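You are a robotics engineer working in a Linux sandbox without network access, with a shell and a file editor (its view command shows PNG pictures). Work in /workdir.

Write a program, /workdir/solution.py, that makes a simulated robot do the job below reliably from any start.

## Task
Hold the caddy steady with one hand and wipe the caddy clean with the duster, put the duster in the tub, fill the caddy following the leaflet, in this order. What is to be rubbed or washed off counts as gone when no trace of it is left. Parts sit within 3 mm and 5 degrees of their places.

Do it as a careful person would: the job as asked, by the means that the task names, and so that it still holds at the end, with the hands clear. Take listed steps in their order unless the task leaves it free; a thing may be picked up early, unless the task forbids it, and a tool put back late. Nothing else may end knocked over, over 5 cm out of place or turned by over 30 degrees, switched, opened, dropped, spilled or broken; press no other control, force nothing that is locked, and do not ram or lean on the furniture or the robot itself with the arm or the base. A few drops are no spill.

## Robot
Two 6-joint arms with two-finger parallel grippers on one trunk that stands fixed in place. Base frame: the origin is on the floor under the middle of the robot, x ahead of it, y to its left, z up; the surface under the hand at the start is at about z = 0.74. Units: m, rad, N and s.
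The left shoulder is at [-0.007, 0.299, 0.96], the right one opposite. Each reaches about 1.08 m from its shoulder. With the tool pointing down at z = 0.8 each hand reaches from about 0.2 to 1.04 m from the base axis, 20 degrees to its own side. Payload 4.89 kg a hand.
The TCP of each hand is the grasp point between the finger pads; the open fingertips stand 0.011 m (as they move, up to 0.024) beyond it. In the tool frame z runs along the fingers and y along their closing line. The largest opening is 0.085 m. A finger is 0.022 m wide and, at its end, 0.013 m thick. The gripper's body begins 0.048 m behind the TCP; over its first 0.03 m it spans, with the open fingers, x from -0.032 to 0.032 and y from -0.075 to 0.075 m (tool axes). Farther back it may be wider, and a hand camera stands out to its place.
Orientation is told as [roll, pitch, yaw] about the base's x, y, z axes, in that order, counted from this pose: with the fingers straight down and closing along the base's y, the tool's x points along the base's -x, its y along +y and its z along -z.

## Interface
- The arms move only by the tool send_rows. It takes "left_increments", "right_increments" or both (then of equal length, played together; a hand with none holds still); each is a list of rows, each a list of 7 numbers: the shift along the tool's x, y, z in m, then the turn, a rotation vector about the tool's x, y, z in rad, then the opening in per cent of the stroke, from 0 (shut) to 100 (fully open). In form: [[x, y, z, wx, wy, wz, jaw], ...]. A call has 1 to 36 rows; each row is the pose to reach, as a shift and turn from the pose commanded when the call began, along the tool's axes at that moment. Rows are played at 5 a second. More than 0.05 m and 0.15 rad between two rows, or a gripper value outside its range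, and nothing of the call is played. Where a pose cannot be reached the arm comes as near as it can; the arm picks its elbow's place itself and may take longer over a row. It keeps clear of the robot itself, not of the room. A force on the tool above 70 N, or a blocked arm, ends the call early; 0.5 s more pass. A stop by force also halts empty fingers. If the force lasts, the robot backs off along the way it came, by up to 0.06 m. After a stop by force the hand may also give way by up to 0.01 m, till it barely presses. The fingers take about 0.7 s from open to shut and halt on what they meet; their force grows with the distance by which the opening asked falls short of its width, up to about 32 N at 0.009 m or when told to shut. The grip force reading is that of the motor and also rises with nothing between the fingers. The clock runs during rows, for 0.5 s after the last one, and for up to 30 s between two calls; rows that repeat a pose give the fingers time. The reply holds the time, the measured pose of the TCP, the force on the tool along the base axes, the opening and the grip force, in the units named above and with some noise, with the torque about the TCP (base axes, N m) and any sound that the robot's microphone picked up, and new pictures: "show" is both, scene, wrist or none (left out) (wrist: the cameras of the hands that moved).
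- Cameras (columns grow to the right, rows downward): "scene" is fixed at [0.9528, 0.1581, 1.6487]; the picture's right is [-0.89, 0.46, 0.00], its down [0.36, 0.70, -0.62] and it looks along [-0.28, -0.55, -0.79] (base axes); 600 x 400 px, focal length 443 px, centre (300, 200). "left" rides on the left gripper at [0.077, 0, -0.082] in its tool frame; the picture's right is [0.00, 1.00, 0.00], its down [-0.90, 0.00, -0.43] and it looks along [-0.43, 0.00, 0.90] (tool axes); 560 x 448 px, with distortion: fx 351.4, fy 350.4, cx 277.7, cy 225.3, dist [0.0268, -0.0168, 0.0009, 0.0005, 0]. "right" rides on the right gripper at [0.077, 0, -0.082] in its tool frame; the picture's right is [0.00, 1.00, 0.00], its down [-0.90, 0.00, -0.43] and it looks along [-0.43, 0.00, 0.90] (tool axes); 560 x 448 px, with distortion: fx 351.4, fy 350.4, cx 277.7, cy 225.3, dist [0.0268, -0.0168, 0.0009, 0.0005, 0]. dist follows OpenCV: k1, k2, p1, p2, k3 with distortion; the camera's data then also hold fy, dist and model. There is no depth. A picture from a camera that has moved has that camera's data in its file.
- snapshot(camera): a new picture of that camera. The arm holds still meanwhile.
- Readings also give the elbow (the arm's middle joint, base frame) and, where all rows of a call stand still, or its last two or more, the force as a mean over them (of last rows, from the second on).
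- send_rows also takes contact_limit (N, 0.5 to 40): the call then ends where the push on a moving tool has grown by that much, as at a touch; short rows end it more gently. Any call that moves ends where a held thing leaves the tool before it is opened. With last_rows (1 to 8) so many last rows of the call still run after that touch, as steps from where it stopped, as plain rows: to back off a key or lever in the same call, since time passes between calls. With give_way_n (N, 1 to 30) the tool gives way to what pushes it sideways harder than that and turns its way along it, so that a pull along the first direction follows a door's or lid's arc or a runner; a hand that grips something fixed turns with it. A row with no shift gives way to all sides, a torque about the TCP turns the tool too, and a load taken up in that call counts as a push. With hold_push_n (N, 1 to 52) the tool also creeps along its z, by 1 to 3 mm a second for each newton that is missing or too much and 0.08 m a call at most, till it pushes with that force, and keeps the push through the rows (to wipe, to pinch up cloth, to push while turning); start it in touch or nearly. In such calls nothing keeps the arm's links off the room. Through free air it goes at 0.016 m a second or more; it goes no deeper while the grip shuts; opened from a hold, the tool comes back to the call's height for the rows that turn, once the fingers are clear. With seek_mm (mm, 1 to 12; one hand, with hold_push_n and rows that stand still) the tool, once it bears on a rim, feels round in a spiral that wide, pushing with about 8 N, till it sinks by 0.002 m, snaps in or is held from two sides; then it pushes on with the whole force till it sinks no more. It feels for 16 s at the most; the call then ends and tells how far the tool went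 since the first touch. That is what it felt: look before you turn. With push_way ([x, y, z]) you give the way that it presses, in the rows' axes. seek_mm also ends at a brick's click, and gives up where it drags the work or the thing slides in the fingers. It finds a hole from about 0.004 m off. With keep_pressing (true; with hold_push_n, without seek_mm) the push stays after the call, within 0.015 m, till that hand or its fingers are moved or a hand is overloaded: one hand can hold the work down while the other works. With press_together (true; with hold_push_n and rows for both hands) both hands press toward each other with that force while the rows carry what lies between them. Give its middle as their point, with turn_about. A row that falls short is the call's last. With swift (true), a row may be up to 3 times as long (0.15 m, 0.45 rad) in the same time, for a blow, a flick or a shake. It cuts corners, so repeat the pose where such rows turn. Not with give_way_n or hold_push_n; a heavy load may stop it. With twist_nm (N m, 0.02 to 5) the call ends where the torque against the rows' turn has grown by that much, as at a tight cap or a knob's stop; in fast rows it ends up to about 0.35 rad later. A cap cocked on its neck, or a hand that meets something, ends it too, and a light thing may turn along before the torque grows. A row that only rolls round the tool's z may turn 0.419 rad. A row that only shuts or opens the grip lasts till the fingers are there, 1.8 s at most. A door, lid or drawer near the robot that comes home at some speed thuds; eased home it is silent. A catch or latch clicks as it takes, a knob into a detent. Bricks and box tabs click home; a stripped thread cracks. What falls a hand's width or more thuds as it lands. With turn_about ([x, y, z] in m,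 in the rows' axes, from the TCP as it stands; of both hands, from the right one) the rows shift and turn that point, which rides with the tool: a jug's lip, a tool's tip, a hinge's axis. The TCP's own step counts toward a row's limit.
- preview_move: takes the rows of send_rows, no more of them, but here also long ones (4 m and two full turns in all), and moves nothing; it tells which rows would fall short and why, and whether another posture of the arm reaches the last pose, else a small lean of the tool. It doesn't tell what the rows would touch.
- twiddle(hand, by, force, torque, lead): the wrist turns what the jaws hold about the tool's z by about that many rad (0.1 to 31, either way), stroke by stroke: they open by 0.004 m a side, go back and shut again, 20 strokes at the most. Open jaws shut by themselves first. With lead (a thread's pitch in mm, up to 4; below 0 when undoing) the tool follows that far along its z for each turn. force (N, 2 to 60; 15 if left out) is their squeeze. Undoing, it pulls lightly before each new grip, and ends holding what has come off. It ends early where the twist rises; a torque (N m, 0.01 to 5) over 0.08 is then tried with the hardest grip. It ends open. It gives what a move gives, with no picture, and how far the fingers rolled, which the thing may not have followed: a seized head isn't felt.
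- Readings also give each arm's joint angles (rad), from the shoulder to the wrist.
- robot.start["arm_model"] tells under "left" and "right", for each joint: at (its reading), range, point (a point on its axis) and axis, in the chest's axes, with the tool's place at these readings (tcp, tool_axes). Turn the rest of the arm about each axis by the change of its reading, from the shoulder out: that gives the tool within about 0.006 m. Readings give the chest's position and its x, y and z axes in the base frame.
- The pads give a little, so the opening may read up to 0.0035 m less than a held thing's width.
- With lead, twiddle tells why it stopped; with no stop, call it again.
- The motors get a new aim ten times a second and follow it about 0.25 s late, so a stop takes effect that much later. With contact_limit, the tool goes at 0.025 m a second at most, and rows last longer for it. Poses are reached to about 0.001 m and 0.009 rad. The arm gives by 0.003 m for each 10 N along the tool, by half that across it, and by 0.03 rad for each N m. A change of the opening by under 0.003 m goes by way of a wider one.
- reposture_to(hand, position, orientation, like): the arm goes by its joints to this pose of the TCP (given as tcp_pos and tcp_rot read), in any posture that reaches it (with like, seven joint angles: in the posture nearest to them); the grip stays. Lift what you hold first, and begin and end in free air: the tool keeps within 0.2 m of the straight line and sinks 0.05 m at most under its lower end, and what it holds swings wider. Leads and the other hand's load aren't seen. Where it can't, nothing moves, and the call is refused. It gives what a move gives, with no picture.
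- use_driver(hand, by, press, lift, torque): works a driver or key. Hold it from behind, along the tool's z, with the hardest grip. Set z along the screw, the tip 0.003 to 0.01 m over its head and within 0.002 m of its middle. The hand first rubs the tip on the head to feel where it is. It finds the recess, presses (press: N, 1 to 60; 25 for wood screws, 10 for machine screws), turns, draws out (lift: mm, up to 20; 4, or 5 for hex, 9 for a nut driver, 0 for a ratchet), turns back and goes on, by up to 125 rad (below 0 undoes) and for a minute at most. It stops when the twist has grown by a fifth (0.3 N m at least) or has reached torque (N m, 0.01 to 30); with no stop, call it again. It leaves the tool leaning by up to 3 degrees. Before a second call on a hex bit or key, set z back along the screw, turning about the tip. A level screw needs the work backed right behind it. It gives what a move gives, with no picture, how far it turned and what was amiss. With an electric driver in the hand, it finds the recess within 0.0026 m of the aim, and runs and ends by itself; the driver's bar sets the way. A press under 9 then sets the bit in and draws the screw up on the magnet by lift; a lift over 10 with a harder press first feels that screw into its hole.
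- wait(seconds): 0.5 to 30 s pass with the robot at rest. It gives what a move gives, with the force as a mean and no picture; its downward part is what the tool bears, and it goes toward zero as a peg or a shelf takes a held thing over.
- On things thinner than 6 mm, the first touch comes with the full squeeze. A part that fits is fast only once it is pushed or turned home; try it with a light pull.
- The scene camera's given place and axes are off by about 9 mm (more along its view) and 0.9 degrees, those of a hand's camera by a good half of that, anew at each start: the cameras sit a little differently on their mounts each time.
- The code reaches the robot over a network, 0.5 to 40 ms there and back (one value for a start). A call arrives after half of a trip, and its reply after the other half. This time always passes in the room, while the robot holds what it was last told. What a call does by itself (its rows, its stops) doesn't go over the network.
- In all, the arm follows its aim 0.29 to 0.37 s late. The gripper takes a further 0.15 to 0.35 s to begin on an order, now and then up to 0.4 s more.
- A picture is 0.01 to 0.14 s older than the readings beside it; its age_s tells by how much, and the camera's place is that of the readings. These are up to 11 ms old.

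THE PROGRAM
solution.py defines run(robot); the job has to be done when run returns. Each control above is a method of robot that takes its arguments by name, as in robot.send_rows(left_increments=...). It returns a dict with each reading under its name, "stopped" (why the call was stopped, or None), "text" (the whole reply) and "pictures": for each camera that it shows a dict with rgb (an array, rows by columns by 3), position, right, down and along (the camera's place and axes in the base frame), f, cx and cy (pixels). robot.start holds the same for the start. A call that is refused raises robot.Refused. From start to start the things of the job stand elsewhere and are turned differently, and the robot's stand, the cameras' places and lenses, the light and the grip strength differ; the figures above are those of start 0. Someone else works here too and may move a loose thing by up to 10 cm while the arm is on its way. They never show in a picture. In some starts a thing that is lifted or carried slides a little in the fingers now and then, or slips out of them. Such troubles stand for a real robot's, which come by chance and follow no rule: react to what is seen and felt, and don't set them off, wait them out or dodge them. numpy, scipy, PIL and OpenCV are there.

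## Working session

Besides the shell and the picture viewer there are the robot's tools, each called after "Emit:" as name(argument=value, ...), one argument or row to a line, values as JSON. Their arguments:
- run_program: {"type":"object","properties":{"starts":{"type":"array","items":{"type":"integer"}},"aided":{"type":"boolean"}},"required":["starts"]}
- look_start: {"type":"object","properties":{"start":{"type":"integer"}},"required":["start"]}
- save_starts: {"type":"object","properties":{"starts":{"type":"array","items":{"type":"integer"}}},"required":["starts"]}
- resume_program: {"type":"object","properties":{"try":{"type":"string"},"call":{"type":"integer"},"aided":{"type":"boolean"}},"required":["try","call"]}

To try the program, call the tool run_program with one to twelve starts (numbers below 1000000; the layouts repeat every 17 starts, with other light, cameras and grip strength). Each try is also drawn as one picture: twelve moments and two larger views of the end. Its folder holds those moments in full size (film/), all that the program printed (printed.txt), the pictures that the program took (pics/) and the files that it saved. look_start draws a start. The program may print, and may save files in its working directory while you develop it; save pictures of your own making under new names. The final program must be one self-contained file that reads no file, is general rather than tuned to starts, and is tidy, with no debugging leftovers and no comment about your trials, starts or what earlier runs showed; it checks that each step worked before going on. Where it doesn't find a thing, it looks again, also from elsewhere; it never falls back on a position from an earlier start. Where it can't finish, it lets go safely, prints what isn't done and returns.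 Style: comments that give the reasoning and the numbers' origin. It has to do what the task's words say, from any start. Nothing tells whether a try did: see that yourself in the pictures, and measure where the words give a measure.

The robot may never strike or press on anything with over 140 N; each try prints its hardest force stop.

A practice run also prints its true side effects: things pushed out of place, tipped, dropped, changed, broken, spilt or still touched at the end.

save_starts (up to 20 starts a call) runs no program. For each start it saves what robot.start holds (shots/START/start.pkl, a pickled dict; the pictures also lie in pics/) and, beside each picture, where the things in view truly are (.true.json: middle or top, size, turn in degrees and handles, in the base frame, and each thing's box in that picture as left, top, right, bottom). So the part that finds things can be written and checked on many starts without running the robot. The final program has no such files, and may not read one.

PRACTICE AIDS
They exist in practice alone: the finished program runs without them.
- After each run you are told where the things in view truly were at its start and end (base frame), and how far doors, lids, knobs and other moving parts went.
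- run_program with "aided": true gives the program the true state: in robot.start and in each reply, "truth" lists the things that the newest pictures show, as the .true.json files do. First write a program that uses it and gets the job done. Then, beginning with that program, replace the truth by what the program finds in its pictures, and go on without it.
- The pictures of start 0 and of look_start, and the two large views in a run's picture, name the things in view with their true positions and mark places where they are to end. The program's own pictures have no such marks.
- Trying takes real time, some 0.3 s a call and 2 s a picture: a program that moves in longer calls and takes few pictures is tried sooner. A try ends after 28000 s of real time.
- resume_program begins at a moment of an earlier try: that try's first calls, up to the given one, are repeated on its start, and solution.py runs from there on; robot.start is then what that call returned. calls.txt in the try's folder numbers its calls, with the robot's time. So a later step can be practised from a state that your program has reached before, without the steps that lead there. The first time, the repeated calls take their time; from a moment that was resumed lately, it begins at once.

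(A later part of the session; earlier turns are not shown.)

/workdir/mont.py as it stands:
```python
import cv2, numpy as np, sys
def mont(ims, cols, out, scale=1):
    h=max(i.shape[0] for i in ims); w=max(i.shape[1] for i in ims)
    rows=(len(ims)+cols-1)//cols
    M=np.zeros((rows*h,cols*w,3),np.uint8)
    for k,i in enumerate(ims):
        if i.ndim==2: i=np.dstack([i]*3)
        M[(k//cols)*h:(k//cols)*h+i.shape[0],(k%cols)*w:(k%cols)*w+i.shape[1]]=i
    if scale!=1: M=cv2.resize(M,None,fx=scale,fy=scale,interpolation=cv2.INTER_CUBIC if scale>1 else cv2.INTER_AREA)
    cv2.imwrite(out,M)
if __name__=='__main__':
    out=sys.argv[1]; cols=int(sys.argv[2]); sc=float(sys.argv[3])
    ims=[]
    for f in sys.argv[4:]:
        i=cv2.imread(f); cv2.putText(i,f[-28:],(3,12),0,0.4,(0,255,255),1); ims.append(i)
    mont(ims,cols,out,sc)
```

```bash
cd /workdir && cat p3_job.py && cat dev.py lv.py && nproc && free -g
```

```text
# ------------------------------------------------------------------- the job

SURE = 0.6      # a fit's worth from which a close view counts as showing the thing
MOVED = 0.14    # a thing may be moved by 10 cm, and a first sighting be 4 cm off


class Part(Thing):
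    """A thing that goes into the caddy, gripped across `axis` and `depth` below its top."""

    def __init__(self, name, shape, x, y, z=CADDY_FLOOR, yaw=0.0, axis=1, depth=0.016):
        super().__init__(name, shape, upright(x, y, z, yaw))
        self.axis, self.depth, self.width = axis, depth, shape.size[axis]


class Room:
    """What is known of the things, and the ways to look for them."""

    def __init__(self, robot):
        self.robot, self.readings = robot, dict(robot.start)
        self.arms = [Arm(robot, name, self.readings) for name in ('left', 'right')]
        self.caddy, self.tub = Thing('caddy', CADDY), Thing('tub', TUB)
        # A divider is gripped by its edges: the arms are too short to come from its side.
        self.dividers = [Part('divider', DIVIDER, POCKET_X, y, yaw=np.pi / 2)
                         for y in (-SLOT_Y, SLOT_Y)]
        self.pack = Part('tissue pack', PACK, REAR_X, 0, axis=0)
        # The lid's plug is 6 mm deep; the fingers stay on the 9 mm plate over it.
        self.lid = Part('lid', LID, REAR_X, 0, RIM - 0.006, axis=0, depth=0.0075)
        self.pots = [Part(colour + ' pot', Pot(colour), POCKET_X, y, depth=0.015)
                     for colour, y in (('purple', -POCKET_Y), ('orange', 0), ('green', POCKET_Y))]
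        self.parts = [*self.dividers, self.pack, self.lid, *self.pots]
        self.things = [self.caddy, self.tub, *self.parts[::-1]]

    def nearest(self, point):
        return min(self.arms, key=lambda arm: length(point - arm.shoulder))

    def use(self, arm):
        """Clear the way for an arm."""
        for other in self.arms:
            if other is not arm and not other.load:
                other.park()
        return arm

    def bodies(self):
        held = {arm.load: arm.tool @ arm.hold for arm in self.arms if arm.load}
        return [(thing, held.get(thing, thing.pose), thing.shape.boxes)
                for thing in self.things if thing.pose is not None]

    def view(self, arm=None):
        """A new picture from an arm's camera, or else from the scene camera."""
        name = arm.name if arm else 'scene'
        self.readings.update(self.robot.snapshot(camera=name))
        hands = [(None, each.tool, hand_boxes(each.width)[:6 if each is arm else None])
                 for each in self.arms]
        return View(self.readings['pictures'][name], arm and arm.mount, self.bodies() + hands)

    def note(self, thing, frame, rough=False):
        """Record a thing's pose; what is in the caddy moves with it."""
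        if rough:
            frame = upright(*frame[:2, 3], TABLE + thing.shape.foot, yaw_of(frame))
        if thing is self.caddy:
            for part in self.parts:
                if part.inside:
                    part.pose = frame @ inverse(thing.pose) @ part.pose
        thing.pose = frame

    def sightings(self, view, thing, middle, radius, least):
        """Fits of a thing in a view, without those that are the other divider."""
        twins = [other.pose for other in self.things
                 if other is not thing and other.shape is thing.shape and other.pose is not None]
        return [fit for fit in detect(view, thing, middle, radius, 2 + len(twins))
                if fit.worth >= least and fit.spread < 0.005
                and all(apart(fit.pose, twin) > 0.03 for twin in twins)]

    def recognise(self, view, thing, middle=None):
        """Update a standing thing from a close view; tells whether the view shows it."""
        fit = measure(view, thing, thing.pose) if thing.pose is not None else None
        # Edges of one direction alone can only bear out that the thing has not moved.
        if not fit or fit.worth < SURE or (fit.spread > 0.005 and apart(fit.pose, thing.pose) > 0.002):
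            middle, radius = (thing.pose[:3, 3], MOVED) if middle is None else (middle, 0.28)
            fit = next(iter(self.sightings(view, thing, middle, radius, SURE)), None)
        if fit:
            self.note(thing, fit.pose, view.rough)
        return fit is not None

    def look(self, arm, point, distance=0.27, spin=0.0):
        self.use(arm).travel(arm.viewpoint(point, distance, spin),
                             opening=None if arm.load else STROKE)
        return self.view(arm)

    def overviews(self, near):
        """Ever wider views, each with the middle and radius of the region to search."""
        if near is not None:
            for spin in (0.0, 1.2, -1.2):
                yield self.look(self.nearest(near), near, 0.40, spin), near, 0.28
        for arm in self.arms:
            if not arm.load:
                arm.park()
        yield self.view(), np.array([0.7, 0.0, TABLE]), 0.8
        for arm in self.arms:
            for azimuth in (-0.6, 0.0, 0.6):
                point = arm.shoulder * (1, 1, 0) + turn(UP * azimuth) @ (0.75, 0, TABLE)
                yield self.look(arm, point, 0.50), point, 0.45

    def confirm(self, thing, guess):
        """Look from close by where a thing is thought to be, and follow it if it lies aside."""
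        before = thing.pose
        self.note(thing, guess, rough=True)
        for _ in range(3):
            guess, top = thing.pose, apply(thing.pose, UP * thing.shape.height)
            if not self.recognise(self.look(self.nearest(top), top), thing):
                break
            if apart(thing.pose, guess) < 0.04:
                return True
        thing.pose = before
        return False

    def locate(self, thing, near=None):
        """Measure a standing thing, looking for it as widely as it takes."""
        if thing.pose is not None:
            if self.confirm(thing, thing.pose):
                return
            near = thing.pose[:3, 3]
        for view, middle, radius in self.overviews(near):
            for fit in self.sightings(view, thing, middle, radius, 0.3)[:2]:
                if self.confirm(thing, fit.pose):
                    return
        raise Setback(f'the {thing.name} was not found')

    def calibrate(self, arm):
        """Fit the camera's mount, and the caddy with it, to views from four sides."""
        if arm.mount is not None:
            return
        views, seeds = [], []
        for spin, lean in ((0.0, 0.25), (1.5, -0.1), (-1.5, -0.1), (0.0, -0.35)):
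            top = apply(self.caddy.pose, UP * RIM)
            self.use(arm).travel(arm.viewpoint(top, 0.25, spin, lean), opening=STROKE)
            view = self.view(arm)
            # The mount may be 7 mm off, so each view first gets a pose of its own.
            for fit in self.sightings(view, self.caddy, top, MOVED, 0.5)[:1]:
                views.append(view)
                seeds.append(fit.pose)
        fit = len(views) >= 3 and Fit(views, self.caddy, self.caddy.pose, (0.02, 0.02, 0, 0, 0, 0.2),
                                      reach=4, mount_slack=(0.005,) * 3 + (0.01,) * 3, seeds=seeds)
        if not fit or fit.support < 0.45:
            self.locate(self.caddy)
            raise Setback(f'the {arm.name} camera could not be calibrated')
        arm.mount = fit.mount
        self.note(self.caddy, fit.pose)

    def survey(self):
        """Sight the large things with the scene camera, then measure them all from close by."""
        view = self.view()
        for thing in (self.caddy, self.tub, self.pack, self.lid, *self.pots):
            for fit in self.sightings(view, thing, (0.7, 0.0), 0.8, 0.3)[:1]:
                self.note(thing, fit.pose, rough=True)
        self.locate(self.caddy)
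        self.calibrate(self.nearest(self.caddy.pose[:3, 3]))

    def survey_parts(self):
        if self.pack.pose is None:
            self.locate(self.pack)
        middle = np.median([apply(part.pose, UP * 0.07) for part in self.parts
                            if part.pose is not None and part is not self.lid], axis=0)
        arm = self.nearest(middle)
        self.calibrate(arm)
        view = self.look(arm, middle, 0.28)
        for part in self.parts[::-1]:
            if not self.recognise(view, part, middle) and part not in (self.pack, self.lid):
                self.locate(part, middle)

    def clearance(self, tool, width, but):
        """The least distance from the hand at a pose to the table and the other things."""
        points = apply(tool, lattice(hand_boxes(width), 4))
        gaps = [points[:, 2].min() - TABLE]
        for thing, frame, boxes in self.bodies():
            if thing is not but:
                local = apply(inverse(frame), points)[:, None]
                outside = np.maximum(np.maximum(boxes[:, 0] - local, local - boxes[:, 1]), 0)
                gaps.append(np.linalg.norm(outside, axis=2).min())
        return min(gaps)


class Filling:
    """Takes the parts and puts them into the caddy."""
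    SPARE = 0.014   # the fingers come down this much wider than the part

    def __init__(self, room):
        self.room, self.caddy = room, room.caddy
        self.tray_yaw = yaw_of(room.dividers[0].pose)

    def plan(self, part):
        """The arm, the tool's pose in the part's frame, and which way round the part goes in.

        The hand leans about the fingers' closing line, as little as the arm's reach allows.
        """
        options = []
        for arm, yaw, flip, spin, lean in product(
                self.room.arms, np.radians(range(-90, 90, 30) if part.shape.is_round else [0]),
                (0, np.pi), (0, np.pi), np.radians(range(-45, 46, 5))):
            grip = tips_at(UP * (part.shape.height - part.depth),
                           attitude((1 - part.axis) * np.pi / 2, lean, spin), part.width)
            start = part.pose @ upright(0, 0, 0, yaw) @ grip
            end = shifted(self.caddy.pose @ part.goal @ upright(0, 0, 0, flip) @ grip,
                          UP * (RIM + 0.01 - part.goal[2, 3]))
            if not (arm.reaches(shifted(start, UP * 0.02), 0.001) and arm.reaches(end, 0.001)):
                continue
            # On its way up the part may be drawn in by 2 cm without meeting its neighbours.
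            lifted = shifted(start, UP * (ALOFT - part.pose[2, 3]))
            if apart(arm.within_reach(lifted), lifted) < 0.02:
                spins = arm.posture(start)[1], arm.posture(end)[1]
                turned = length(turn_of(inverse(start) @ end)) > 2.2 or yaw != 0
                cost = abs(lean) + 0.05 * (abs(spins[1] - spins[0]) + abs(spins[0])) + 0.5 * turned
                options.append((cost, arm, yaw, grip, flip))
        for least in (0.005, 0.001):
            for _, arm, yaw, grip, flip in sorted(options, key=lambda option: option[0]):
                start = part.pose @ upright(0, 0, 0, yaw) @ grip
                if all(self.room.clearance(start @ pose((0, 0, -back)), part.width + self.SPARE,
                                           part) >= least for back in (0, 0.02, 0.04)):
                    return arm, upright(0, 0, 0, yaw) @ grip, upright(0, 0, 0, flip - yaw)
        raise Setback(f'no hand can take the {part.name} where it stands')

    def take(self, part):
        """Grip a part and lift it; returns the arm and the part's goal in the caddy's frame."""
        room = self.room
        if part.shape.is_round:
            part.pose = upright(*part.pose[:3, 3], self.tray_yaw)
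        arm, grip, flip = self.plan(part)
        room.calibrate(arm)
        planned = part.pose
        room.use(arm).travel(planned @ grip @ pose((0, 0, -0.055)), part.width + self.SPARE)
        if not room.recognise(room.view(arm), part) or apart(part.pose, planned) > 0.015:
            raise Setback(f'the {part.name} is not where it was')
        tool = part.pose @ grip
        arm.move(tool @ pose((0, 0, -0.035)))
        if arm.feel(tool, 5, 0.004):
            arm.move(tool @ pose((0, 0, -0.055)))
            raise Setback(f'the hand met something on its way to the {part.name}')
        arm.settle(tool, UP * 0.02, 0.0006)
        arm.grip(0)
        # The pads give by up to 3.5 mm.
        if not -0.005 < arm.width - part.width < 0.002:
            arm.grip(part.width + self.SPARE)
            raise Setback(f'the fingers missed the {part.name}')
        # The fingers have centred the part between them.
        arm.load, arm.hold = part, inverse(arm.tool) @ part.pose
        arm.hold[:3, 3] += (inverse(grip) - arm.hold)[1, 3] * np.eye(3)[1]
        arm.move(shifted(arm.tool, UP * 0.02), step=0.007)
        return arm, part.goal @ flip

    def sight(self, arm):
        """Measure the part in the hand and the caddy under it, in one picture."""
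        part, view = arm.load, self.room.view(arm)
        # Between the pads the part can slide and swing, but hardly turn any other way.
        fit = Fit([view], part, arm.tool @ arm.hold, (0.005, 0.001, 0.005, 0.005, 0.08, 0.02),
                  arm.tool @ pose(UP * 0.012), reach=16)
        if fit.support >= SURE:
            arm.hold = inverse(arm.tool) @ fit.pose
        view.bodies = self.room.bodies() + view.bodies[-2:]
        if not self.room.recognise(view, self.caddy):
            raise Setback('the caddy is not where it was')

    def insert(self, arm, goal):
        part = arm.load
        entry = RIM - goal[2, 3]    # at this height its underside is level with the rim

        def tool(height, offset=(0, 0)):
            return self.caddy.pose @ shifted(goal, (*offset, height)) @ inverse(arm.hold)

        def height():
            return (inverse(self.caddy.pose) @ arm.tool @ arm.hold)[2, 3] - goal[2, 3]

        arm.travel(arm.aloft(tool(entry)))
        self.sight(arm)
        arm.move(arm.aloft(tool(entry)))
        if arm.feel(tool(entry + 0.012), 4, 0.005):
            raise Setback(f'the {part.name} met something over the caddy')
        arm.move(*[tool(entry + 0.010)] * 3)
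        self.sight(arm)
        # The fingers are outside the walls, so they must stay over the rim.
        tips = apply(tool(0), lattice(hand_boxes(arm.width)[:2], 2))[:, 2].min()
        lowest = max(0.0, TABLE + RIM + 0.001 - tips)
        first = max(entry - 0.009, lowest)
        # A divider has 0.75 mm of play to either side; if it lands on the rim, try beside it.
        for offset in 0.001 * np.array([(0, 0), (0.9, 0), (-0.9, 0), (0, 1), (0, -1), (1.8, 0), (-1.8, 0)]):
            above = tool(entry + 0.003, offset)
            arm.move(above, above, step=0.005)
            arm.settle(above, arm.hold[:3, 3])
            arm.feel(tool(first, offset), 3, 0.002)
            if height() < max(entry - 0.005, first + 0.001):
                break
        else:
            raise Setback(f'the {part.name} does not go in')
        if first > lowest:
            arm.feel(tool(lowest, offset), 8, 0.004)
            arm.settle(tool(height(), offset), arm.hold[:3, 3], 0.0005)
        arm.load, part.inside, part.pose = None, True, self.caddy.pose @ goal
        arm.grip(part.width + 0.007)
        arm.move(shifted(arm.tool, UP * 0.03), step=0.01)

    def misplacement(self, part):
        """How far a part in the caddy is from its place: a shift in the caddy's frame, a turn."""
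        top = apply(part.pose, UP * part.shape.height)
        arm = self.room.nearest(top)
        view = self.room.look(arm, top, 0.2)
        self.room.recognise(view, self.caddy)
        fit = Fit([view], part, part.pose, (0.004, 0.004, 0.003, 0.01, 0.01, 0.03), reach=10)
        found = inverse(self.caddy.pose) @ fit.pose
        print('   check', part.name, (1000 * (found[:3, 3] - part.goal[:3, 3])).round(1),
              np.degrees(turn_of(inverse(part.goal) @ found)).round(1), round(fit.support, 2), round(fit.share, 2))

    def fill(self, part):
        for _ in range(3):
            try:
                self.insert(*self.take(part))
                self.misplacement(part)
                return
            except Setback as setback:
                print('setback:', setback)
                if any(arm.load for arm in self.room.arms):
                    raise
                self.room.locate(part)


def run(robot):
    room = Room(robot)
    room.survey()
    room.survey_parts()
    filling = Filling(room)
    room.dividers[0].pose, room.dividers[1].pose = sorted((d.pose for d in room.dividers), key=lambda p: p[1, 3])
    for part in room.parts:
        filling.fill(part)
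    for arm in room.arms:
        arm.park()


# ---- development wrapper (not in the final program)
import time, pickle, traceback, sys
_T0 = time.time(); _N = [0]; _ROOM = []; _LOG = []
def _p(*a):
    t = _ROOM[0].readings['t'] if _ROOM else 0
    print(f'[{t:6.1f} {time.time()-_T0:4.0f}s c{_C[0]}]', *a, flush=True)
_C = [0]
def _fmt(P):
    r = np.degrees(Rotation.from_matrix(P[:3, :3]).as_euler('xyz'))
    return '(%.1f %.1f %.1f | %.1f %.1f %.1f)' % (*(1000 * P[:3, 3]), *r)
_ri = Room.__init__
def _init(self, robot):
    _ri(self, robot); _ROOM[:] = [self]
Room.__init__ = _init
_vi = View.__init__
def _vinit(self, picture, mount=None, bodies=()):
    _vi(self, picture, mount, bodies); _N[0] += 1; self.n = _N[0]
    _LOG.append(dict(n=self.n, pic={**picture, 'rgb': cv2.imencode('.png', np.asarray(picture['rgb']))[1]}, mount=mount,
                     bodies=[(o.name if o else None, f, b) for o, f, b in bodies], fits=[],
                     read={k: v for k, v in _ROOM[0].readings.items() if k not in ('pictures', 'arm_model', 'text')}))
    self.log = _LOG[-1]
View.__init__ = _vinit
_fi = Fit.__init__
def _finit(self, views, thing, guess, slack, *a, **k):
    _fi(self, views, thing, guess, slack, *a, **k)
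    who = sys._getframe(1).f_code.co_name
    if who == 'measure': who = sys._getframe(2).f_code.co_name
    views[-1].log['fits'].append((thing.name, who, guess, self.pose, self.worth))
    if who != 'detect':
        _p(f'  fit v{views[-1].n} {who} {thing.name}', _fmt(self.pose), 'd', _fmt(inverse(guess) @ self.pose),
           'sup %.2f sh %.2f col %.2f w %.2f sp %.2f' % (self.support, self.share, self.colour, self.worth, 1000 * self.spread),
           *([_fmt(self.mount)] if len(views) > 1 else []))
Fit.__init__ = _finit
class _Robot:
    def __init__(self, robot): self._r = robot; self.start = robot.start; self.Refused = robot.Refused
    def __getattr__(self, name):
        f = getattr(self._r, name)
        def call(**k):
            r = f(**k); _C[0] += 1
            odd = {a: b for a, b in r.items() if a not in self.start and 'mean' not in a and 'allow' not in a and a not in ('truth', 'taken')}
            if r.get('stopped') or odd: _p('  reply', name, r.get('stopped'), odd)
            return r
        return call
def _trace(cls, name, after=None):
    f = getattr(cls, name)
    def g(self, *a, **k):
        if not after: _p(name, *[getattr(x, 'name', '') for x in a])
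        r = f(self, *a, **k)
        if after: after(self, r, *a, **k)
        return r
    setattr(cls, name, g)
for _c, _ns in ((Room, 'locate calibrate confirm survey survey_parts'), (Filling, 'take insert')):
    for _n in _ns.split():
        if hasattr(_c, _n): _trace(_c, _n)
_trace(Room, 'sightings', lambda s, r, v, th, *a: _p(f'  sight v{v.n}', th.name, *['%s %.2f' % (_fmt(f.pose), f.worth) for f in r]))
_trace(Filling, 'plan', lambda s, r, part: _p('  plan', r[0].name, 'grip', _fmt(r[1] @ pose(axes=DOWN)), 'flip', _fmt(r[2])))
def _err(arm, target, point): return (1000 * (apply(arm.tool, point) - apply(target, point))).round(1)
_mv = Arm.move
def _settle(self, target, point, tolerance=0.0003, _f=Arm.settle):
    errs = [_err(self, target, point)]
    def mv(*a, **k):
        _mv(self, *a, **k); errs.append(_err(self, target, point))
    self.move = mv
    try: _f(self, target, point, tolerance)
    finally: del self.move
    _p('  settle', *errs)
Arm.settle = _settle
_trace(Arm, 'feel', lambda s, r, target, *a, **k: _p('  feel', r, 'err', _err(s, target, s.hold[:3, 3] if s.load else np.zeros(3)), 'F', s.readings[s.name + '_wrist_force']))
_trace(Arm, 'grip', lambda s, r, o: _p('  grip', o, s.width, s.readings[s.name + '_gripper_force']))
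_run = run
def run(robot):
    try: _run(_Robot(robot))
    except Exception: traceback.print_exc(file=sys.stdout)
    _p('end')
    pickle.dump(_LOG, open('log.pkl', 'wb'))
"""lv.py RUN views [cols scale]: draw logged views with their fits"""
import sys,pickle,glob
exec(open('p1_vision.py').read()+open('p2_arm.py').read())
from mont import mont
SH={'caddy':CADDY,'tub':TUB,'divider':DIVIDER,'tissue pack':PACK,'lid':LID,**{c+' pot':Pot(c) for c in('purple','orange','green')}}
TH={k:Thing(k,v) for k,v in SH.items()}
def load(run):
    return {e['n']:e for e in pickle.load(open(glob.glob(f'runs/{int(run):03d}_*')[0]+'/log.pkl','rb'))}
def mk(e):
    return View({**e['pic'],'rgb':cv2.imdecode(e['pic']['rgb'],1)},e['mount'],[(TH.get(o),f,b) for o,f,b in e['bodies']])
def draw(v,fits,up=1):
    im=np.clip(v.rgb*150/v.grey,0,255).astype(np.uint8)[:,:,::-1].copy()
    if up!=1: im=cv2.resize(im,None,fx=up,fy=up,interpolation=cv2.INTER_CUBIC)
    for name,P,col in fits:
        if name not in TH: continue
        ed=TH[name].shape.edges((inverse(P)@v.camera)[:3,3]); pts=apply(P,ed[:,:3]); ok=v.shows(pts,TH[name])
        for p,o in zip((v.project(pts)+0.5)*up-0.5,ok):
            cv2.circle(im,tuple(int(x) for x in (p*16).round()),16,col if o else (90,90,90),-1,cv2.LINE_AA,4)
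    return im
if __name__=='__main__':
    L=load(sys.argv[1]); ims=[]
    cols=int(sys.argv[3]) if len(sys.argv)>3 else 3; sc=float(sys.argv[4]) if len(sys.argv)>4 else 1
    for n in eval(sys.argv[2]):
        e=L[n]; best={}
        for name,who,g,P,w in e['fits']:
            k=(name,who=='detect',tuple((P[:2,3]/0.03).round()) if name=='divider' else 0)
            if w>=best.get(k,(0.2,))[0]: best[k]=(w,P)
        fits=[(k[0],P,(0,255,0) if w>=0.7 else (0,0,255)) for k,(w,P) in best.items() if not k[1] or (k[0],False,k[2]) not in best]
        im=draw(mk(e),fits if len(sys.argv)<6 else [],max(1,sc)); cv2.putText(im,str(n),(3,16),0,0.6,(0,255,255),2); ims.append(im)
    mont(ims,cols,'my/a.png',min(1,sc))
2
               total        used        free      shared  buff/cache   available
Mem:               3           0           3           0           0           3
Swap:              0           0           0
```

```bash
cd /workdir && ls; ls runs; ls runs/009_start4 runs/009_start0; cat base.py; for f in e1.py e2.py e3.py; do echo "== $f"; cat $f; done
```

```text
__pycache__
base.py
build.sh
col.py
dev.py
dm.py
e1.py
e2.py
e3.py
e4.py
geo.py
kin.py
leaf.py
lv.py
m1.py
m2.py
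m3.py
mont.py
my
p1_vision.py
p2_arm.py
p3_job.py
pics
runs
shots
solution.py
start0
t1.py
t2.py
tab.py
002_start1
003_start1
004_start4
005_start4
006_start4
007_start4
008_start4
009_start0
009_start4
010_start4
runs/009_start0:
calls.txt
film
film.png
log.pkl
pics
printed.txt
solution.py

runs/009_start4:
calls.txt
film
film.png
log.pkl
pics
printed.txt
solution.py
import numpy as np, cv2, json, pickle
from scipy.spatial.transform import Rotation as Rot
R0=np.diag([-1.,1.,-1.])
def rpy2R(r): return Rot.from_euler('xyz',r).as_matrix()@R0
def R2rpy(R): return Rot.from_matrix(R@R0).as_euler('xyz')
def Rz(a): return Rot.from_euler('z',a).as_matrix()
def Ry(a): return Rot.from_euler('y',a).as_matrix()
def Rx(a): return Rot.from_euler('x',a).as_matrix()
class Bot:
    def __init__(s,robot):
        s.r=robot; s.last=robot.start; s.cmd={}; s.jaw={}
        for h in('left','right'):
            s.cmd[h]=s.meas(h); s.jaw[h]=min(100.,s.last[h+'_width']/0.085*100)
    def meas(s,h): return np.array(s.last[h+'_tcp_pos']),rpy2R(s.last[h+'_tcp_rot'])
    def rows(s,h,way,step=0.04,turn=0.14):
        p0,Rs=s.cmd[h]; p,R=p0,Rs; out=[]; poses=[]
        for q,Q,j in way:
            q=np.array(q,float)
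            rv=Rot.from_matrix(R.T@Q).as_rotvec()
            n=max(1,int(np.ceil(max(np.linalg.norm(q-p)/step,np.linalg.norm(rv)/turn)-1e-9)))
            for k in range(1,n+1):
                pk=p+(q-p)*k/n; Rk=R@Rot.from_rotvec(rv*k/n).as_matrix()
                poses.append((pk,Rk,j))
            p,R=q,Q
        return poses
    def go(s,h,p,R=None,jaw=None,step=0.04,turn=0.14,**kw):
        if R is None: R=s.cmd[h][1]
        if jaw is None: jaw=s.jaw[h]
        return s.play(h,s.rows(h,[(p,R,jaw)],step,turn),**kw)
    def play(s,h,poses,**kw):
        while poses:
            ch,poses=poses[:20 if len(poses)>36 else 36],poses[20 if len(poses)>36 else 36:]
            p0,Rs=s.cmd[h]
            rows=[[*map(float,Rs.T@(p-p0)),*map(float,Rot.from_matrix(Rs.T@R).as_rotvec()),float(j)] for p,R,j in ch]
            s.last=s.r.send_rows(**{h+'_increments':rows},**kw)
            s.jaw[h]=ch[-1][2]
            if s.last['stopped']:
                s.cmd[h]=s.meas(h); print('STOP',s.last['stopped']); break
            s.cmd[h]=ch[-1][:2]
            m=s.meas(h)
            if np.linalg.norm(m[0]-s.cmd[h][0])>0.006 or Rot.from_matrix(m[1]@s.cmd[h][1].T).magnitude()>0.03 or kw.get('hold_push_n'):
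                print('RESYNC',(m[0]-s.cmd[h][0]).round(4),{k:v for k,v in s.last.items() if k not in s.r.start}); s.cmd[h]=m
        return s.last
    def snap(s,c):
        r=s.r.snapshot(camera=c); return r['pictures'][c]

    def st(s,h,tag=''):
        r=s.last; print(tag,r['t'],r[h+'_tcp_pos'],r[h+'_tcp_rot'],'F',r[h+'_wrist_force'],'T',r[h+'_wrist_torque'],'w',r[h+'_width'],r[h+'_gripper_force'],{k:v for k,v in r.items() if k not in s.r.start and 'allow' not in k})
    def hold(s,h,n,jaw=None,**kw):
        return s.play(h,[(*s.cmd[h],s.jaw[h] if jaw is None else jaw)]*n,**kw)
    def tr(s,*names):
        print('   truth',[{k:v for k,v in t.items() if k not in('size','box')} for t in s.last.get('truth',[]) if t['name'] in names])
== e1.py
def run(robot):
    b=Bot(robot)
    T={t['name']:t for t in robot.start['truth']}
    c=np.array(T['caddy']['centre']); cy=np.radians(T['caddy']['yaw']+90)
    D=[]
    def rec(h,tag):
        a=b.meas(h)[0]
        b.last=robot.wait(seconds=0.6)
        pic=b.snap(h)
        print(tag,'cmd-meas',((b.cmd[h][0]-a)*1e3).round(1),((b.cmd[h][0]-b.meas(h)[0])*1e3).round(1),Rot.from_matrix(b.cmd[h][1]@b.meas(h)[1].T).as_rotvec().round(4),b.last[h+'_joint angles'])
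        D.append(dict(tag=tag,h=h,pic=pic,read={k:v for k,v in b.last.items() if k not in('pictures','truth')}))
    def look(h,tgt,dist,pitch,yaw=0,roll=0,tag=''):
        R=Rz(yaw)@Rx(roll)@Ry(pitch)@R0
        along=R@np.array([-.43,0,.903]); along=along+0.12*R@np.array([.9,0,.43]); cam=np.array(tgt)-along*dist
        p=cam-R@np.array([.077,0,-.082])
        b.go(h,p,R); rec(h,tag)
    ct=c+[0,0,.04]
    L='left'
    look(L,ct,0.25,0.32,0,tag='cad')
    look(L,ct,0.22,0.0,0,tag='cad')
    look(L,ct,0.22,0.6,0,tag='cad')
    look(L,ct,0.25,0.3,0,0.4,tag='cad')
    look(L,ct,0.25,0.3,0,-0.4,tag='cad')
    look(L,ct,0.3,0.32,-1.57,tag='cad')
    look(L,ct,0.28,-0.2,-1.57,tag='cad')
    look(L,ct,0.25,0.32,-2.9,tag='cad')
    look(L,ct,0.22,-0.1,-2.9,tag='cad')
    look(L,ct,0.3,0.32,-1.57,tag='cad')
    look(L,ct,0.3,0.32,0,tag='cad')
    look(L,ct,0.3,0.32,1.57,tag='cad')
    look(L,ct,0.28,-0.2,1.57,tag='cad')
    look(L,ct,0.3,0.32,0,tag='cad')
    s=ct+Rz(cy)@[-0.03,0.037,0]
    look(L,s,0.155,0.32,0,tag='slot')
    look(L,s,0.16,-0.1,0,tag='slot')
    look(L,s,0.16,0.7,0,tag='slot')
    look(L,[0.92,0.45,0.78],0.3,0.1,0,tag='tub')
    look(L,[0.724,0.524,0.75],0.3,0.3,0,tag='dus')
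    look(L,[0.724,0.524,0.75],0.3,-0.4,1.2,tag='dus')
    b.go(L,[0.55,0.45,1.05],R0)
    Rr='right'
    look(Rr,[0.73,-0.035,0.78],0.3,0.32,0,tag='tray')
    look(Rr,[0.73,-0.035,0.78],0.25,-0.3,0,tag='tray')
    look(Rr,[0.69,-0.035,0.76],0.22,-0.85,0,tag='tray')
    look(Rr,[0.73,-0.035,0.78],0.3,0.32,1.57,tag='tray')
    look(Rr,[0.70,-0.08,0.76],0.25,-0.7,1.57,tag='tray')
    look(Rr,[0.9,-0.035,0.81],0.25,-0.3,0,tag='pots')
    look(Rr,[0.9,-0.035,0.81],0.25,-0.2,0.8,tag='pots')
    look(Rr,[0.9,-0.1,0.80],0.25,-0.6,1.2,tag='pots')
    b.go(Rr,[0.8,-0.1,1.0],Ry(-0.3)@Rz(1.57)@R0)
    b.go(Rr,[0.92,-0.06,0.93],Ry(-0.45)@Rz(3.1)@R0); rec(Rr,'pots')
    b.go(Rr,[0.98,-0.078,0.91],Ry(-0.55)@Rz(3.1)@R0); rec(Rr,'pots')
    b.go(Rr,[0.97,0.0,0.91],Ry(-0.55)@Rz(3.1)@R0); rec(Rr,'pots')
    b.go(Rr,[0.7,-0.2,1.0],Rz(1.57)@R0)
    # fingertip extension
    b.go(Rr,[0.68,-0.32,0.80],R0)
    for j in (100,80,60,40,20,0):
        b.go(Rr,[0.68,-0.32,0.772],jaw=j); b.last=robot.wait(seconds=1.0)
        r=b.go(Rr,[0.68,-0.32,0.745],step=0.002,contact_limit=3)
        print(j,r['right_width'],r['right_tcp_pos'],r['right_wrist_force'],r['right_gripper_force'],r['t'])
        r=robot.wait(seconds=0.5); print('   ',r['right_tcp_pos'],r['right_wrist_force'])
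        b.last=r; b.cmd[Rr]=b.meas(Rr)
        b.go(Rr,[0.68,-0.32,0.775],R0)
    # the gripper seen by the other hand
    b.go(Rr,[0.6,-0.1,1.0],R0,jaw=65)
    b.go(L,[0.6,0.3,1.05],Rz(-1.57)@R0)
    look(L,[0.6,-0.1,1.07],0.35,-1.25,-1.57,tag='grip'); print(b.meas(Rr))
    b.go(Rr,[0.6,-0.1,1.0],Rz(1.57)@R0); rec(L,'grip')
    pickle.dump(D,open('D.pkl','wb'))
== e2.py
def run(robot):
    b=Bot(robot); L,Rr='left','right'
    c=np.array([0.7579,0.2444,0.74]); C=Rz(0.114)
    W=lambda *p: c+C@np.array(p)
    b.go(L,[0.72,0.524,0.85],Rz(-1.57)@R0,jaw=70)
    b.go(L,[0.72,0.524,0.79],Rz(-1.57)@R0)
    b.go(L,[0.72,0.524,0.75],step=0.003,contact_limit=3); b.st(L,'touch')
    b.hold(L,4,hold_push_n=5); b.st(L,'press')
    b.hold(L,8,jaw=0,hold_push_n=5); b.st(L,'shut')
    b.snap(L)
    b.go(L,[0.72,0.524,0.92],step=0.02); b.hold(L,3,show='both'); b.st(L,'lift'); b.tr('duster')
    # look from the right hand
    b.go(Rr,[0.62,0.2,0.95],Rz(1.3)@Ry(-0.9)@R0); b.hold(Rr,3,show='wrist')
    b.go(Rr,W(0,-0.05,0.2),C@Rx(0.45)@Rz(1.57)@R0,jaw=35); b.st(Rr)
    Rh=C@Rx(0.45)@Rz(1.57)@R0
    b.go(Rr,W(0.001,0,0.10)-Rh[:,2]*0.024,Rh); b.hold(Rr,3,show='wrist')
    b.go(Rr,W(0.001,0.005,0.055)-Rh[:,2]*0.024,Rh,step=0.01); b.st(Rr,'down')
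    b.hold(Rr,7,jaw=0); b.st(Rr,'grip')
    Rw=C@Ry(-0.9)@Rz(-np.pi)@R0
    b.go(L,W(-0.14,0.2,0.18),C@Ry(-0.45)@Rz(-2.4)@R0); b.st(L)
    b.go(L,W(-0.11,0.0,0.17)-Rw[:,2]*0.024,Rw); b.hold(L,3,show='both'); b.st(L); print(b.last['left_joint angles'])
    b.go(L,W(-0.10,0.0,0.045)-Rw[:,2]*0.024,Rw,step=0.02); b.hold(L,3,show='both'); b.st(L); b.tr('duster','caddy')
    b.go(L,W(-0.055,0.0,0.045)-Rw[:,2]*0.024,Rw,step=0.003,contact_limit=3); b.st(L,'wall'); print(C.T@(b.meas(L)[0]+Rw[:,2]*0.024-c))
    p=b.cmd[L][0]; pw=list(map(float,Rw.T@C[:,0]))
    way=[(p+C@[0,y,0],Rw,0) for y in (0.06,-0.06,0)]
    b.play(L,b.rows(L,way,step=0.01),hold_push_n=4,push_way=pw,show='both'); b.st(L,'wiped'); b.st(Rr); b.tr('duster','caddy')
    b.go(L,W(-0.10,0.0,0.045)-Rw[:,2]*0.024,Rw,step=0.02)
    b.go(L,W(-0.14,0.0,0.17)-Rw[:,2]*0.024,Rw,step=0.02); b.hold(L,3,show='both'); b.tr('duster','caddy')
== e3.py
import time
def run(robot):
    b=Bot(robot); L,Rr='left','right'; b.jaw={L:0,Rr:0}
    c=np.array([0.7579,0.2444,0.74]); C=Rz(0.114)
    W=lambda *p: c+C@np.array(p)
    Rw=C@Ry(-0.9)@Rz(-np.pi)@R0
    t0=time.time()
    D=[]
    def look():
        b.play(L,b.rows(L,[(W(-0.15,0.03,0.07)-Rw[:,2]*0.024,Rw,0),(W(-0.19,0.14,0.12)-Rw[:,2]*0.024,Rw,0)])+[(W(-0.19,0.14,0.12)-Rw[:,2]*0.024,Rw,0)],show='wrist'); b.st(L,'look %.0f'%(time.time()-t0))
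        D.append(dict(tag='',h=L,pic=b.last['pictures'][L]))
    look()
    pw=list(map(float,Rw.T@C[:,0]))
    for F,z in ((4,0.045),(4,0.045),(8,0.045)):
        b.play(L,b.rows(L,[(W(-0.15,0.06,0.06)-Rw[:,2]*0.024,Rw,0),(W(-0.088,0.06,z)-Rw[:,2]*0.024,Rw,0)])); b.st(L,'wall %.0f'%(time.time()-t0))
        p=b.cmd[L][0]
        way=[(p+C@[0,y,0],Rw,0) for y in (-0.12,0.0)]
        b.play(L,[(p,Rw,0)]*3+b.rows(L,way,step=0.015),hold_push_n=F,push_way=pw); b.st(L,'wiped %.0f'%(time.time()-t0)); b.st(Rr); print(C.T@(b.meas(L)[0]+Rw[:,2]*0.024-c))
        look()
    pickle.dump(D,open('D.pkl','wb'))
```

View /workdir/shots/4/pics/000_scene.png

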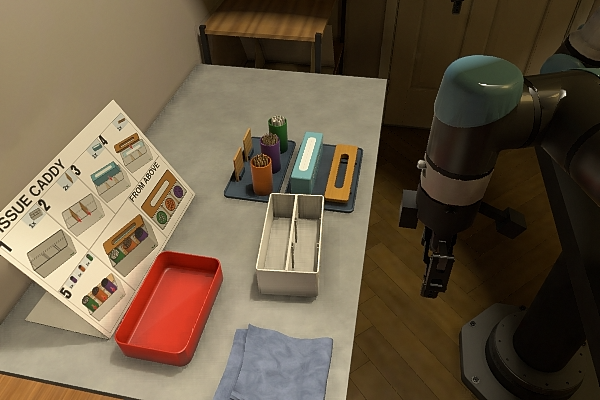

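```bash
cd /workdir && cat runs/009_start4/printed.txt | cut -c1-220
```

```text
[   0.0    0s c0] survey
[   0.0    3s c1]   sight v1 caddy (739.7 262.1 732.2 | 0.5 0.4 6.8) 1.00 (678.6 262.5 739.4 | 1.3 -0.4 6.6) 0.62
[   0.0    5s c1]   sight v1 tub (935.9 460.6 737.0 | 0.7 0.1 0.9) 0.60
[   0.0    6s c1]   sight v1 tissue pack (759.0 -7.2 741.3 | 0.6 0.1 0.4) 1.00 (758.4 42.5 742.3 | 0.1 0.1 0.6) 0.60
[   0.0    8s c1]   sight v1 lid (668.4 -10.3 749.3 | 0.6 -0.0 0.2) 0.96 (668.1 -6.2 752.7 | 0.7 -0.0 0.2) 0.95
[   0.0    8s c1]   sight v1 purple pot
[   0.0    8s c1]   sight v1 orange pot (857.1 80.1 743.8 | -0.3 -0.0 11.9) 0.55
[   0.0    9s c1]   sight v1 green pot
[   0.0    9s c1] locate caddy
[   0.0    9s c1] confirm caddy 
[  12.6   22s c4]   fit v2 recognise caddy (739.9 260.7 736.7 | -0.2 0.6 6.3) d (-0.0 -1.5 -3.3 | -0.2 0.6 -0.5) sup 0.13 sh 1.00 col 1.00 w 0.13 sp 0.69
[  12.6   23s c4]   sight v2 caddy (754.6 251.6 744.9 | -0.3 0.5 6.2) 0.72 (754.5 251.6 745.0 | -0.3 0.5 6.2) 0.72 (755.2 251.2 744.3 | -0.2 0.2 6.2) 0.64
[  12.6   23s c4] calibrate left
[  16.5   29s c6]   sight v3 caddy (753.5 252.8 742.8 | 0.0 0.1 6.2) 0.84 (753.5 252.8 742.8 | 0.0 0.1 6.2) 0.84 (760.1 248.6 737.6 | 1.1 -1.3 7.2) 0.67
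[  22.4   37s c8]   sight v4 caddy (750.5 241.4 744.6 | 0.0 0.2 6.4) 0.78 (750.5 241.4 744.6 | 0.0 0.2 6.4) 0.78 (750.5 241.4 744.6 | 0.0 0.2 6.4) 0.78
[  30.8   48s c11]   sight v5 caddy (766.0 248.5 743.9 | -0.2 -0.3 6.4) 0.84 (766.0 248.6 743.9 | -0.2 -0.3 6.3) 0.84 (763.1 241.0 736.8 | 0.7 0.4 6.1) 0.58
[  36.6   56s c13]   sight v6 caddy (756.0 251.6 745.5 | 0.1 0.2 6.3) 0.92 (756.0 251.6 745.5 | 0.1 0.2 6.3) 0.92 (756.0 251.6 745.5 | 0.1 0.2 6.3) 0.92
[  36.6   56s c13]   fit v6 calibrate caddy (758.0 244.5 740.0 | 0.0 0.0 6.7) d (2.7 -7.4 0.0 | 0.0 0.0 0.5) sup 0.77 sh 0.91 col 0.98 w 0.77 sp 0.05 (-5.9 2.8 6.0 | -0.0 -0.1 -0.5)
[  36.6   56s c13] survey_parts
[  36.6   56s c13] calibrate left
[  40.6   61s c15]   sight v7 green pot (878.2 -123.3 745.0 | 0.0 0.0 -7.4) 0.71
[  40.6   61s c15]   fit v7 recognise orange pot (857.9 81.8 745.0 | 0.0 0.0 11.9) d (1.1 1.5 0.0 | 0.0 0.0 -0.0) sup 0.12 sh 1.00 col 0.43 w 0.10 sp 0.51
[  40.6   61s c15]   fit v7 recognise orange pot (863.7 79.7 744.0 | 0.0 0.0 11.9) d (6.3 -1.7 -1.0 | 0.0 0.0 0.0) sup 0.12 sh 1.00 col 0.44 w 0.10 sp 4.43
[  40.6   61s c15]   sight v7 orange pot (877.1 53.6 745.0 | 0.0 0.0 11.9) 0.83
[  40.6   62s c15]   sight v7 purple pot (877.6 -34.8 745.0 | 0.0 0.0 -0.6) 0.86
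[  40.6   62s c15]   fit v7 recognise lid (661.7 -10.5 752.5 | 0.0 0.0 0.3) d (-6.7 -0.2 -0.0 | 0.0 0.0 0.0) sup 0.00 sh 0.91 col 0.36 w 0.00 sp 2.12
[  40.6   62s c15]   fit v7 recognise lid (662.3 -6.4 754.5 | 0.0 0.0 0.3) d (-6.1 4.0 2.0 | 0.0 0.0 0.1) sup 0.08 sh 0.90 col 0.37 w 0.06 sp 2.92
[  40.6   62s c15]   sight v7 lid (686.3 -35.4 752.5 | 0.0 0.0 0.2) 1.00
[  40.6   62s c15]   fit v7 recognise tissue pack (763.4 -8.1 745.0 | 0.0 0.0 0.4) d (4.3 -0.9 0.0 | 0.0 0.0 -0.0) sup 0.31 sh 1.00 col 0.18 w 0.18 sp 0.25
[  40.6   62s c15]   fit v7 recognise tissue pack (762.6 -9.4 762.3 | 0.0 0.0 0.4) d (3.5 -2.3 17.3 | 0.0 0.0 0.0) sup 0.41 sh 0.99 col 0.45 w 0.35 sp 1.77
[  40.6   63s c15]   sight v7 tissue pack (777.3 -34.9 745.0 | 0.0 0.0 0.3) 0.96
[  40.6   63s c15]   sight v7 divider (957.0 7.9 740.4 | 0.0 0.0 0.4) 0.86
[  40.6   64s c15]   sight v7 divider
[  40.6   64s c15] locate divider 
[  45.9   71s c17]   sight v8 divider (953.4 -77.3 745.0 | 0.0 0.0 2.5) 1.00 (931.3 -87.3 745.0 | 0.0 0.0 54.4) 0.53
[  45.9   71s c17] confirm divider 
[  56.3   83s c20]   fit v9 recognise divider (953.9 -82.1 738.0 | -0.2 -0.3 -0.5) d (0.3 -4.8 -7.0 | -0.2 -0.3 -3.0) sup 0.87 sh 1.00 col 1.00 w 0.87 sp 1.31
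[  56.3   83s c20] take divider
[  56.3   83s c20]   plan right grip (-5.1 0.0 78.9 | 0.0 -15.0 0.0) flip (0.0 0.0 0.0 | 0.0 0.0 0.0)
[  56.3   83s c20] calibrate right
[  59.8   90s c22]   sight v10 caddy (758.5 239.7 736.2 | -0.2 -0.1 6.2) 0.90 (758.5 239.7 736.2 | -0.2 -0.1 6.2) 0.90 (758.4 239.7 736.3 | -0.2 -0.1 6.2) 0.90 (703.9 184.9 747.4 | 0.0 0.3 96.2) 0.52
[  65.0   98s c24]   sight v11 caddy (763.6 243.5 738.0 | 0.1 -0.1 6.2) 0.92 (763.6 243.5 738.1 | 0.1 -0.1 6.2) 0.92 (763.6 243.6 738.0 | 0.1 -0.1 6.2) 0.92
[  73.4  109s c27]   sight v12 caddy (753.7 244.6 736.8 | -0.3 0.3 6.3) 0.93 (753.7 244.6 736.8 | -0.3 0.2 6.2) 0.93 (753.6 244.6 736.8 | -0.3 0.3 6.3) 0.93
[  78.7  117s c29]   sight v13 caddy (758.0 239.5 736.9 | -0.2 -0.1 6.2) 0.95 (758.0 239.6 736.9 | -0.2 -0.1 6.3) 0.95 (757.9 239.5 736.9 | -0.2 -0.1 6.2) 0.95 (703.0 185.7 750.4 | -0.1 0.2 96.2) 0.54
[  78.7  117s c29]   fit v13 calibrate caddy (758.3 244.1 740.0 | 0.0 0.0 5.9) d (0.2 -0.4 -0.0 | 0.0 0.0 -0.8) sup 0.90 sh 1.00 col 1.00 w 0.90 sp 0.04 (2.7 4.9 -0.8 | 0.1 0.1 0.4)
[  83.8  124s c31]   fit v14 recognise divider (953.8 -77.7 745.0 | 0.0 0.0 -0.8) d (-0.2 4.4 0.0 | 0.0 0.0 -0.2) sup 0.00 sh 1.00 col 0.98 w 0.00 sp 0.16
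[  83.8  124s c31]   fit v14 recognise divider (954.9 -77.7 743.5 | 0.0 0.0 -0.4) d (0.9 4.4 -1.5 | 0.0 0.0 0.1) sup 0.78 sh 1.00 col 1.00 w 0.78 sp 0.36
[  87.2  128s c33]   feel False err [-0.4 -1.2  0.2] F [0.1, -0.3, -0.4]
[  88.5  129s c34]   settle [-0.5 -1.3  0.1] [-0.6 -0.1 -0.2]
[  90.3  131s c35]   grip 0 0.0563 32.2
[  91.5  134s c36] insert right 
[  96.3  143s c38]   fit v15 sight divider (733.5 203.4 863.2 | 0.0 0.6 95.8) d (-0.5 -0.5 0.1 | 0.0 0.6 -0.2) sup 1.00 sh 0.79 col 0.95 w 1.00 sp 0.34
[  96.3  143s c38]   fit v15 recognise caddy (758.2 244.1 740.0 | 0.0 0.0 6.0) d (-0.1 0.0 0.0 | 0.0 0.0 0.0) sup 0.62 sh 0.34 col 1.00 w 0.62 sp 10.00
[  99.2  147s c40]   feel False err [-1.1  0.8  0.4] F [-0.4, -0.7, 0.0]
[ 100.4  151s c42]   fit v16 sight divider (732.6 203.9 832.7 | -0.1 1.3 96.0) d (-1.0 0.1 1.6 | 0.1 1.6 -0.2) sup 0.93 sh 0.78 col 0.34 w 0.69 sp 0.39
[ 100.4  151s c42]   fit v16 recognise caddy (758.3 244.2 740.0 | 0.0 0.0 6.0) d (0.0 0.1 0.0 | 0.0 0.0 -0.0) sup 0.70 sh 0.38 col 1.00 w 0.70 sp 0.09
[ 108.0  161s c48]   settle [-0.3 -0.7  0.4] [ 0.7  0.7 -0.9] [-1.1 -0.8  0.8] [ 0.8  0.4 -0.3] [ 0.3 -0.5 -0. ] [-0.7 -0.2  0. ]
[ 110.0  164s c49]   feel False err [-0.1  0.1 -0.4] F [0.0, 0.0, -0.7]
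[ 113.0  167s c50]   feel False err [ 0.5 -0.9  0.7] F [-0.5, 0.3, -0.6]
[ 115.5  171s c52]   settle [ 0.5 -0.9  0. ] [0.7 0.3 0. ] [-0.4  0.1 -0. ]
[ 116.7  173s c53]   grip 0.064 0.0647 0.0
[ 129.2  187s c58]   fit v17 recognise caddy (757.1 242.7 740.0 | 0.0 0.0 7.0) d (-1.3 -1.4 0.0 | 0.0 0.0 1.1) sup 0.85 sh 0.78 col 1.00 w 0.85 sp 0.07
[ 129.2  187s c58]   fit v17 misplacement divider (730.8 198.7 742.5 | -0.0 2.6 97.1) d (-3.5 0.9 -1.0 | -0.0 2.6 0.1) sup 1.00 sh 0.68 col 1.00 w 1.00 sp 2.84
   check divider [-0.9 -3.5 -1. ] [-0.   2.6  0.1] 1.0 0.68
[ 129.2  187s c58] take divider
setback: no hand can take the divider where it stands
[ 129.2  187s c58] locate divider
[ 129.2  187s c58] confirm divider 
[ 132.2  192s c60]   fit v18 recognise divider (952.9 8.4 745.0 | 0.0 0.0 1.4) d (-4.2 0.6 0.0 | 0.0 0.0 1.1) sup 0.00 sh 0.94 col 0.98 w 0.00 sp 0.22
[ 132.2  192s c60]   fit v18 recognise divider (954.8 7.6 742.0 | 0.0 0.0 0.2) d (-2.2 -0.2 -3.0 | 0.0 0.0 -0.1) sup 0.80 sh 0.96 col 1.00 w 0.80 sp 1.24
[ 132.2  192s c60] take divider
setback: no hand can take the divider where it stands
[ 132.2  192s c60] locate divider
[ 132.2  192s c60] confirm divider 
[ 134.1  195s c62]   fit v19 recognise divider (952.5 8.5 745.0 | 0.0 0.0 1.5) d (-2.3 0.9 0.0 | 0.0 0.0 1.3) sup 0.56 sh 0.94 col 0.97 w 0.56 sp 0.22
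[ 134.1  195s c62]   fit v19 recognise divider (954.3 7.8 742.1 | 0.0 0.0 0.5) d (-0.5 0.2 -2.9 | 0.0 0.0 0.3) sup 0.70 sh 0.94 col 1.00 w 0.70 sp 1.32
[ 134.1  195s c62] take divider
setback: no hand can take the divider where it stands
[ 134.1  195s c62] locate divider
[ 134.1  195s c62] confirm divider 
[ 136.0  198s c64]   fit v20 recognise divider (952.6 8.6 745.0 | 0.0 0.0 1.3) d (-1.7 0.8 0.0 | 0.0 0.0 0.8) sup 0.54 sh 0.94 col 0.98 w 0.54 sp 0.22
[ 136.0  198s c64]   fit v20 recognise divider (954.1 8.0 742.8 | 0.0 0.0 0.5) d (-0.2 0.3 -2.2 | 0.0 0.0 -0.0) sup 0.79 sh 0.94 col 1.00 w 0.79 sp 1.31
[ 136.0  198s c64] take tissue pack
[ 136.0  198s c64]   plan left grip (0.0 0.0 71.0 | 0.0 0.0 -90.0) flip (0.0 0.0 0.0 | 0.0 0.0 0.0)
[ 136.0  198s c64] calibrate left
[ 140.5  204s c66]   fit v21 recognise tissue pack (779.5 -33.9 745.0 | 0.0 0.0 -0.0) d (2.2 1.0 0.0 | 0.0 0.0 -0.3) sup 0.10 sh 0.94 col 0.16 w 0.05 sp 0.32
[ 140.5  204s c66]   fit v21 recognise tissue pack (778.7 -33.8 747.7 | 0.0 0.0 -0.0) d (1.4 1.0 2.7 | 0.0 0.0 -0.3) sup 0.12 sh 0.94 col 0.13 w 0.07 sp 2.58
[ 140.5  204s c66]   sight v21 tissue pack (749.5 -21.4 745.0 | 0.0 0.0 1.0) 0.67
setback: the tissue pack is not where it was
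[ 140.5  204s c66] locate tissue pack
[ 140.5  204s c66] confirm tissue pack 
[ 152.7  216s c70]   fit v22 recognise tissue pack (750.5 -21.9 745.0 | 0.0 0.0 0.5) d (1.0 -0.5 0.0 | 0.0 0.0 -0.5) sup 0.98 sh 1.00 col 1.00 w 0.98 sp 0.18
[ 152.7  216s c70] take tissue pack
[ 152.7  216s c70]   plan left grip (0.0 0.0 71.0 | 0.0 0.0 -90.0) flip (0.0 0.0 0.0 | 0.0 0.0 0.0)
[ 152.7  216s c70] calibrate left
[ 165.9  230s c74]   fit v23 recognise tissue pack (750.2 -21.3 745.0 | 0.0 0.0 1.0) d (-0.3 0.6 0.0 | 0.0 0.0 0.6) sup 0.75 sh 0.93 col 0.91 w 0.75 sp 0.15
[ 169.3  233s c76]   feel False err [-1.2  0.3  0.8] F [-0.7, 0.5, -0.1]
[ 172.9  236s c79]   settle [-1.2  0.3  0.8] [-0.3  0.8 -0.2] [ 0.4 -0.8 -0.1] [ 0.1  0.4 -0.1]
[ 174.7  239s c80]   grip 0 0.0504 31.3
[ 175.9  240s c81] insert left 
[ 179.6  247s c83]   fit v24 sight tissue pack (788.1 245.7 862.4 | -0.5 -0.2 6.8) d (0.2 -0.8 0.4 | -0.6 0.0 -0.3) sup 0.70 sh 0.64 col 0.73 w 0.70 sp 0.28
[ 179.6  247s c83]   fit v24 recognise caddy (757.0 242.7 740.0 | 0.0 0.0 7.2) d (-0.1 0.0 0.0 | 0.0 0.0 0.2) sup 0.83 sh 0.17 col 1.00 w 0.57 sp 10.00
[ 179.6  247s c83]   sight v24 caddy
setback: the caddy is not where it was
Traceback (most recent call last):
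  File "solution.py", line 1087, in run
    try: _run(_Robot(robot))
         ~~~~^^^^^^^^^^^^^^^
  File "solution.py", line 1011, in run
    filling.fill(part)
    ~~~~~~~~~~~~^^^^^^
  File "solution.py", line 994, in fill
    self.insert(*self.take(part))
    ~~~~~~~~~~~^^^^^^^^^^^^^^^^^^
  File "solution.py", line 1063, in g
    r = f(self, *a, **k)
  File "solution.py", line 953, in insert
    self.sight(arm)
    ~~~~~~~~~~^^^^^
  File "solution.py", line 940, in sight
    raise Setback('the caddy is not where it was')
<run_path>.Setback: the caddy is not where it was
[ 179.6  247s c83] end
```

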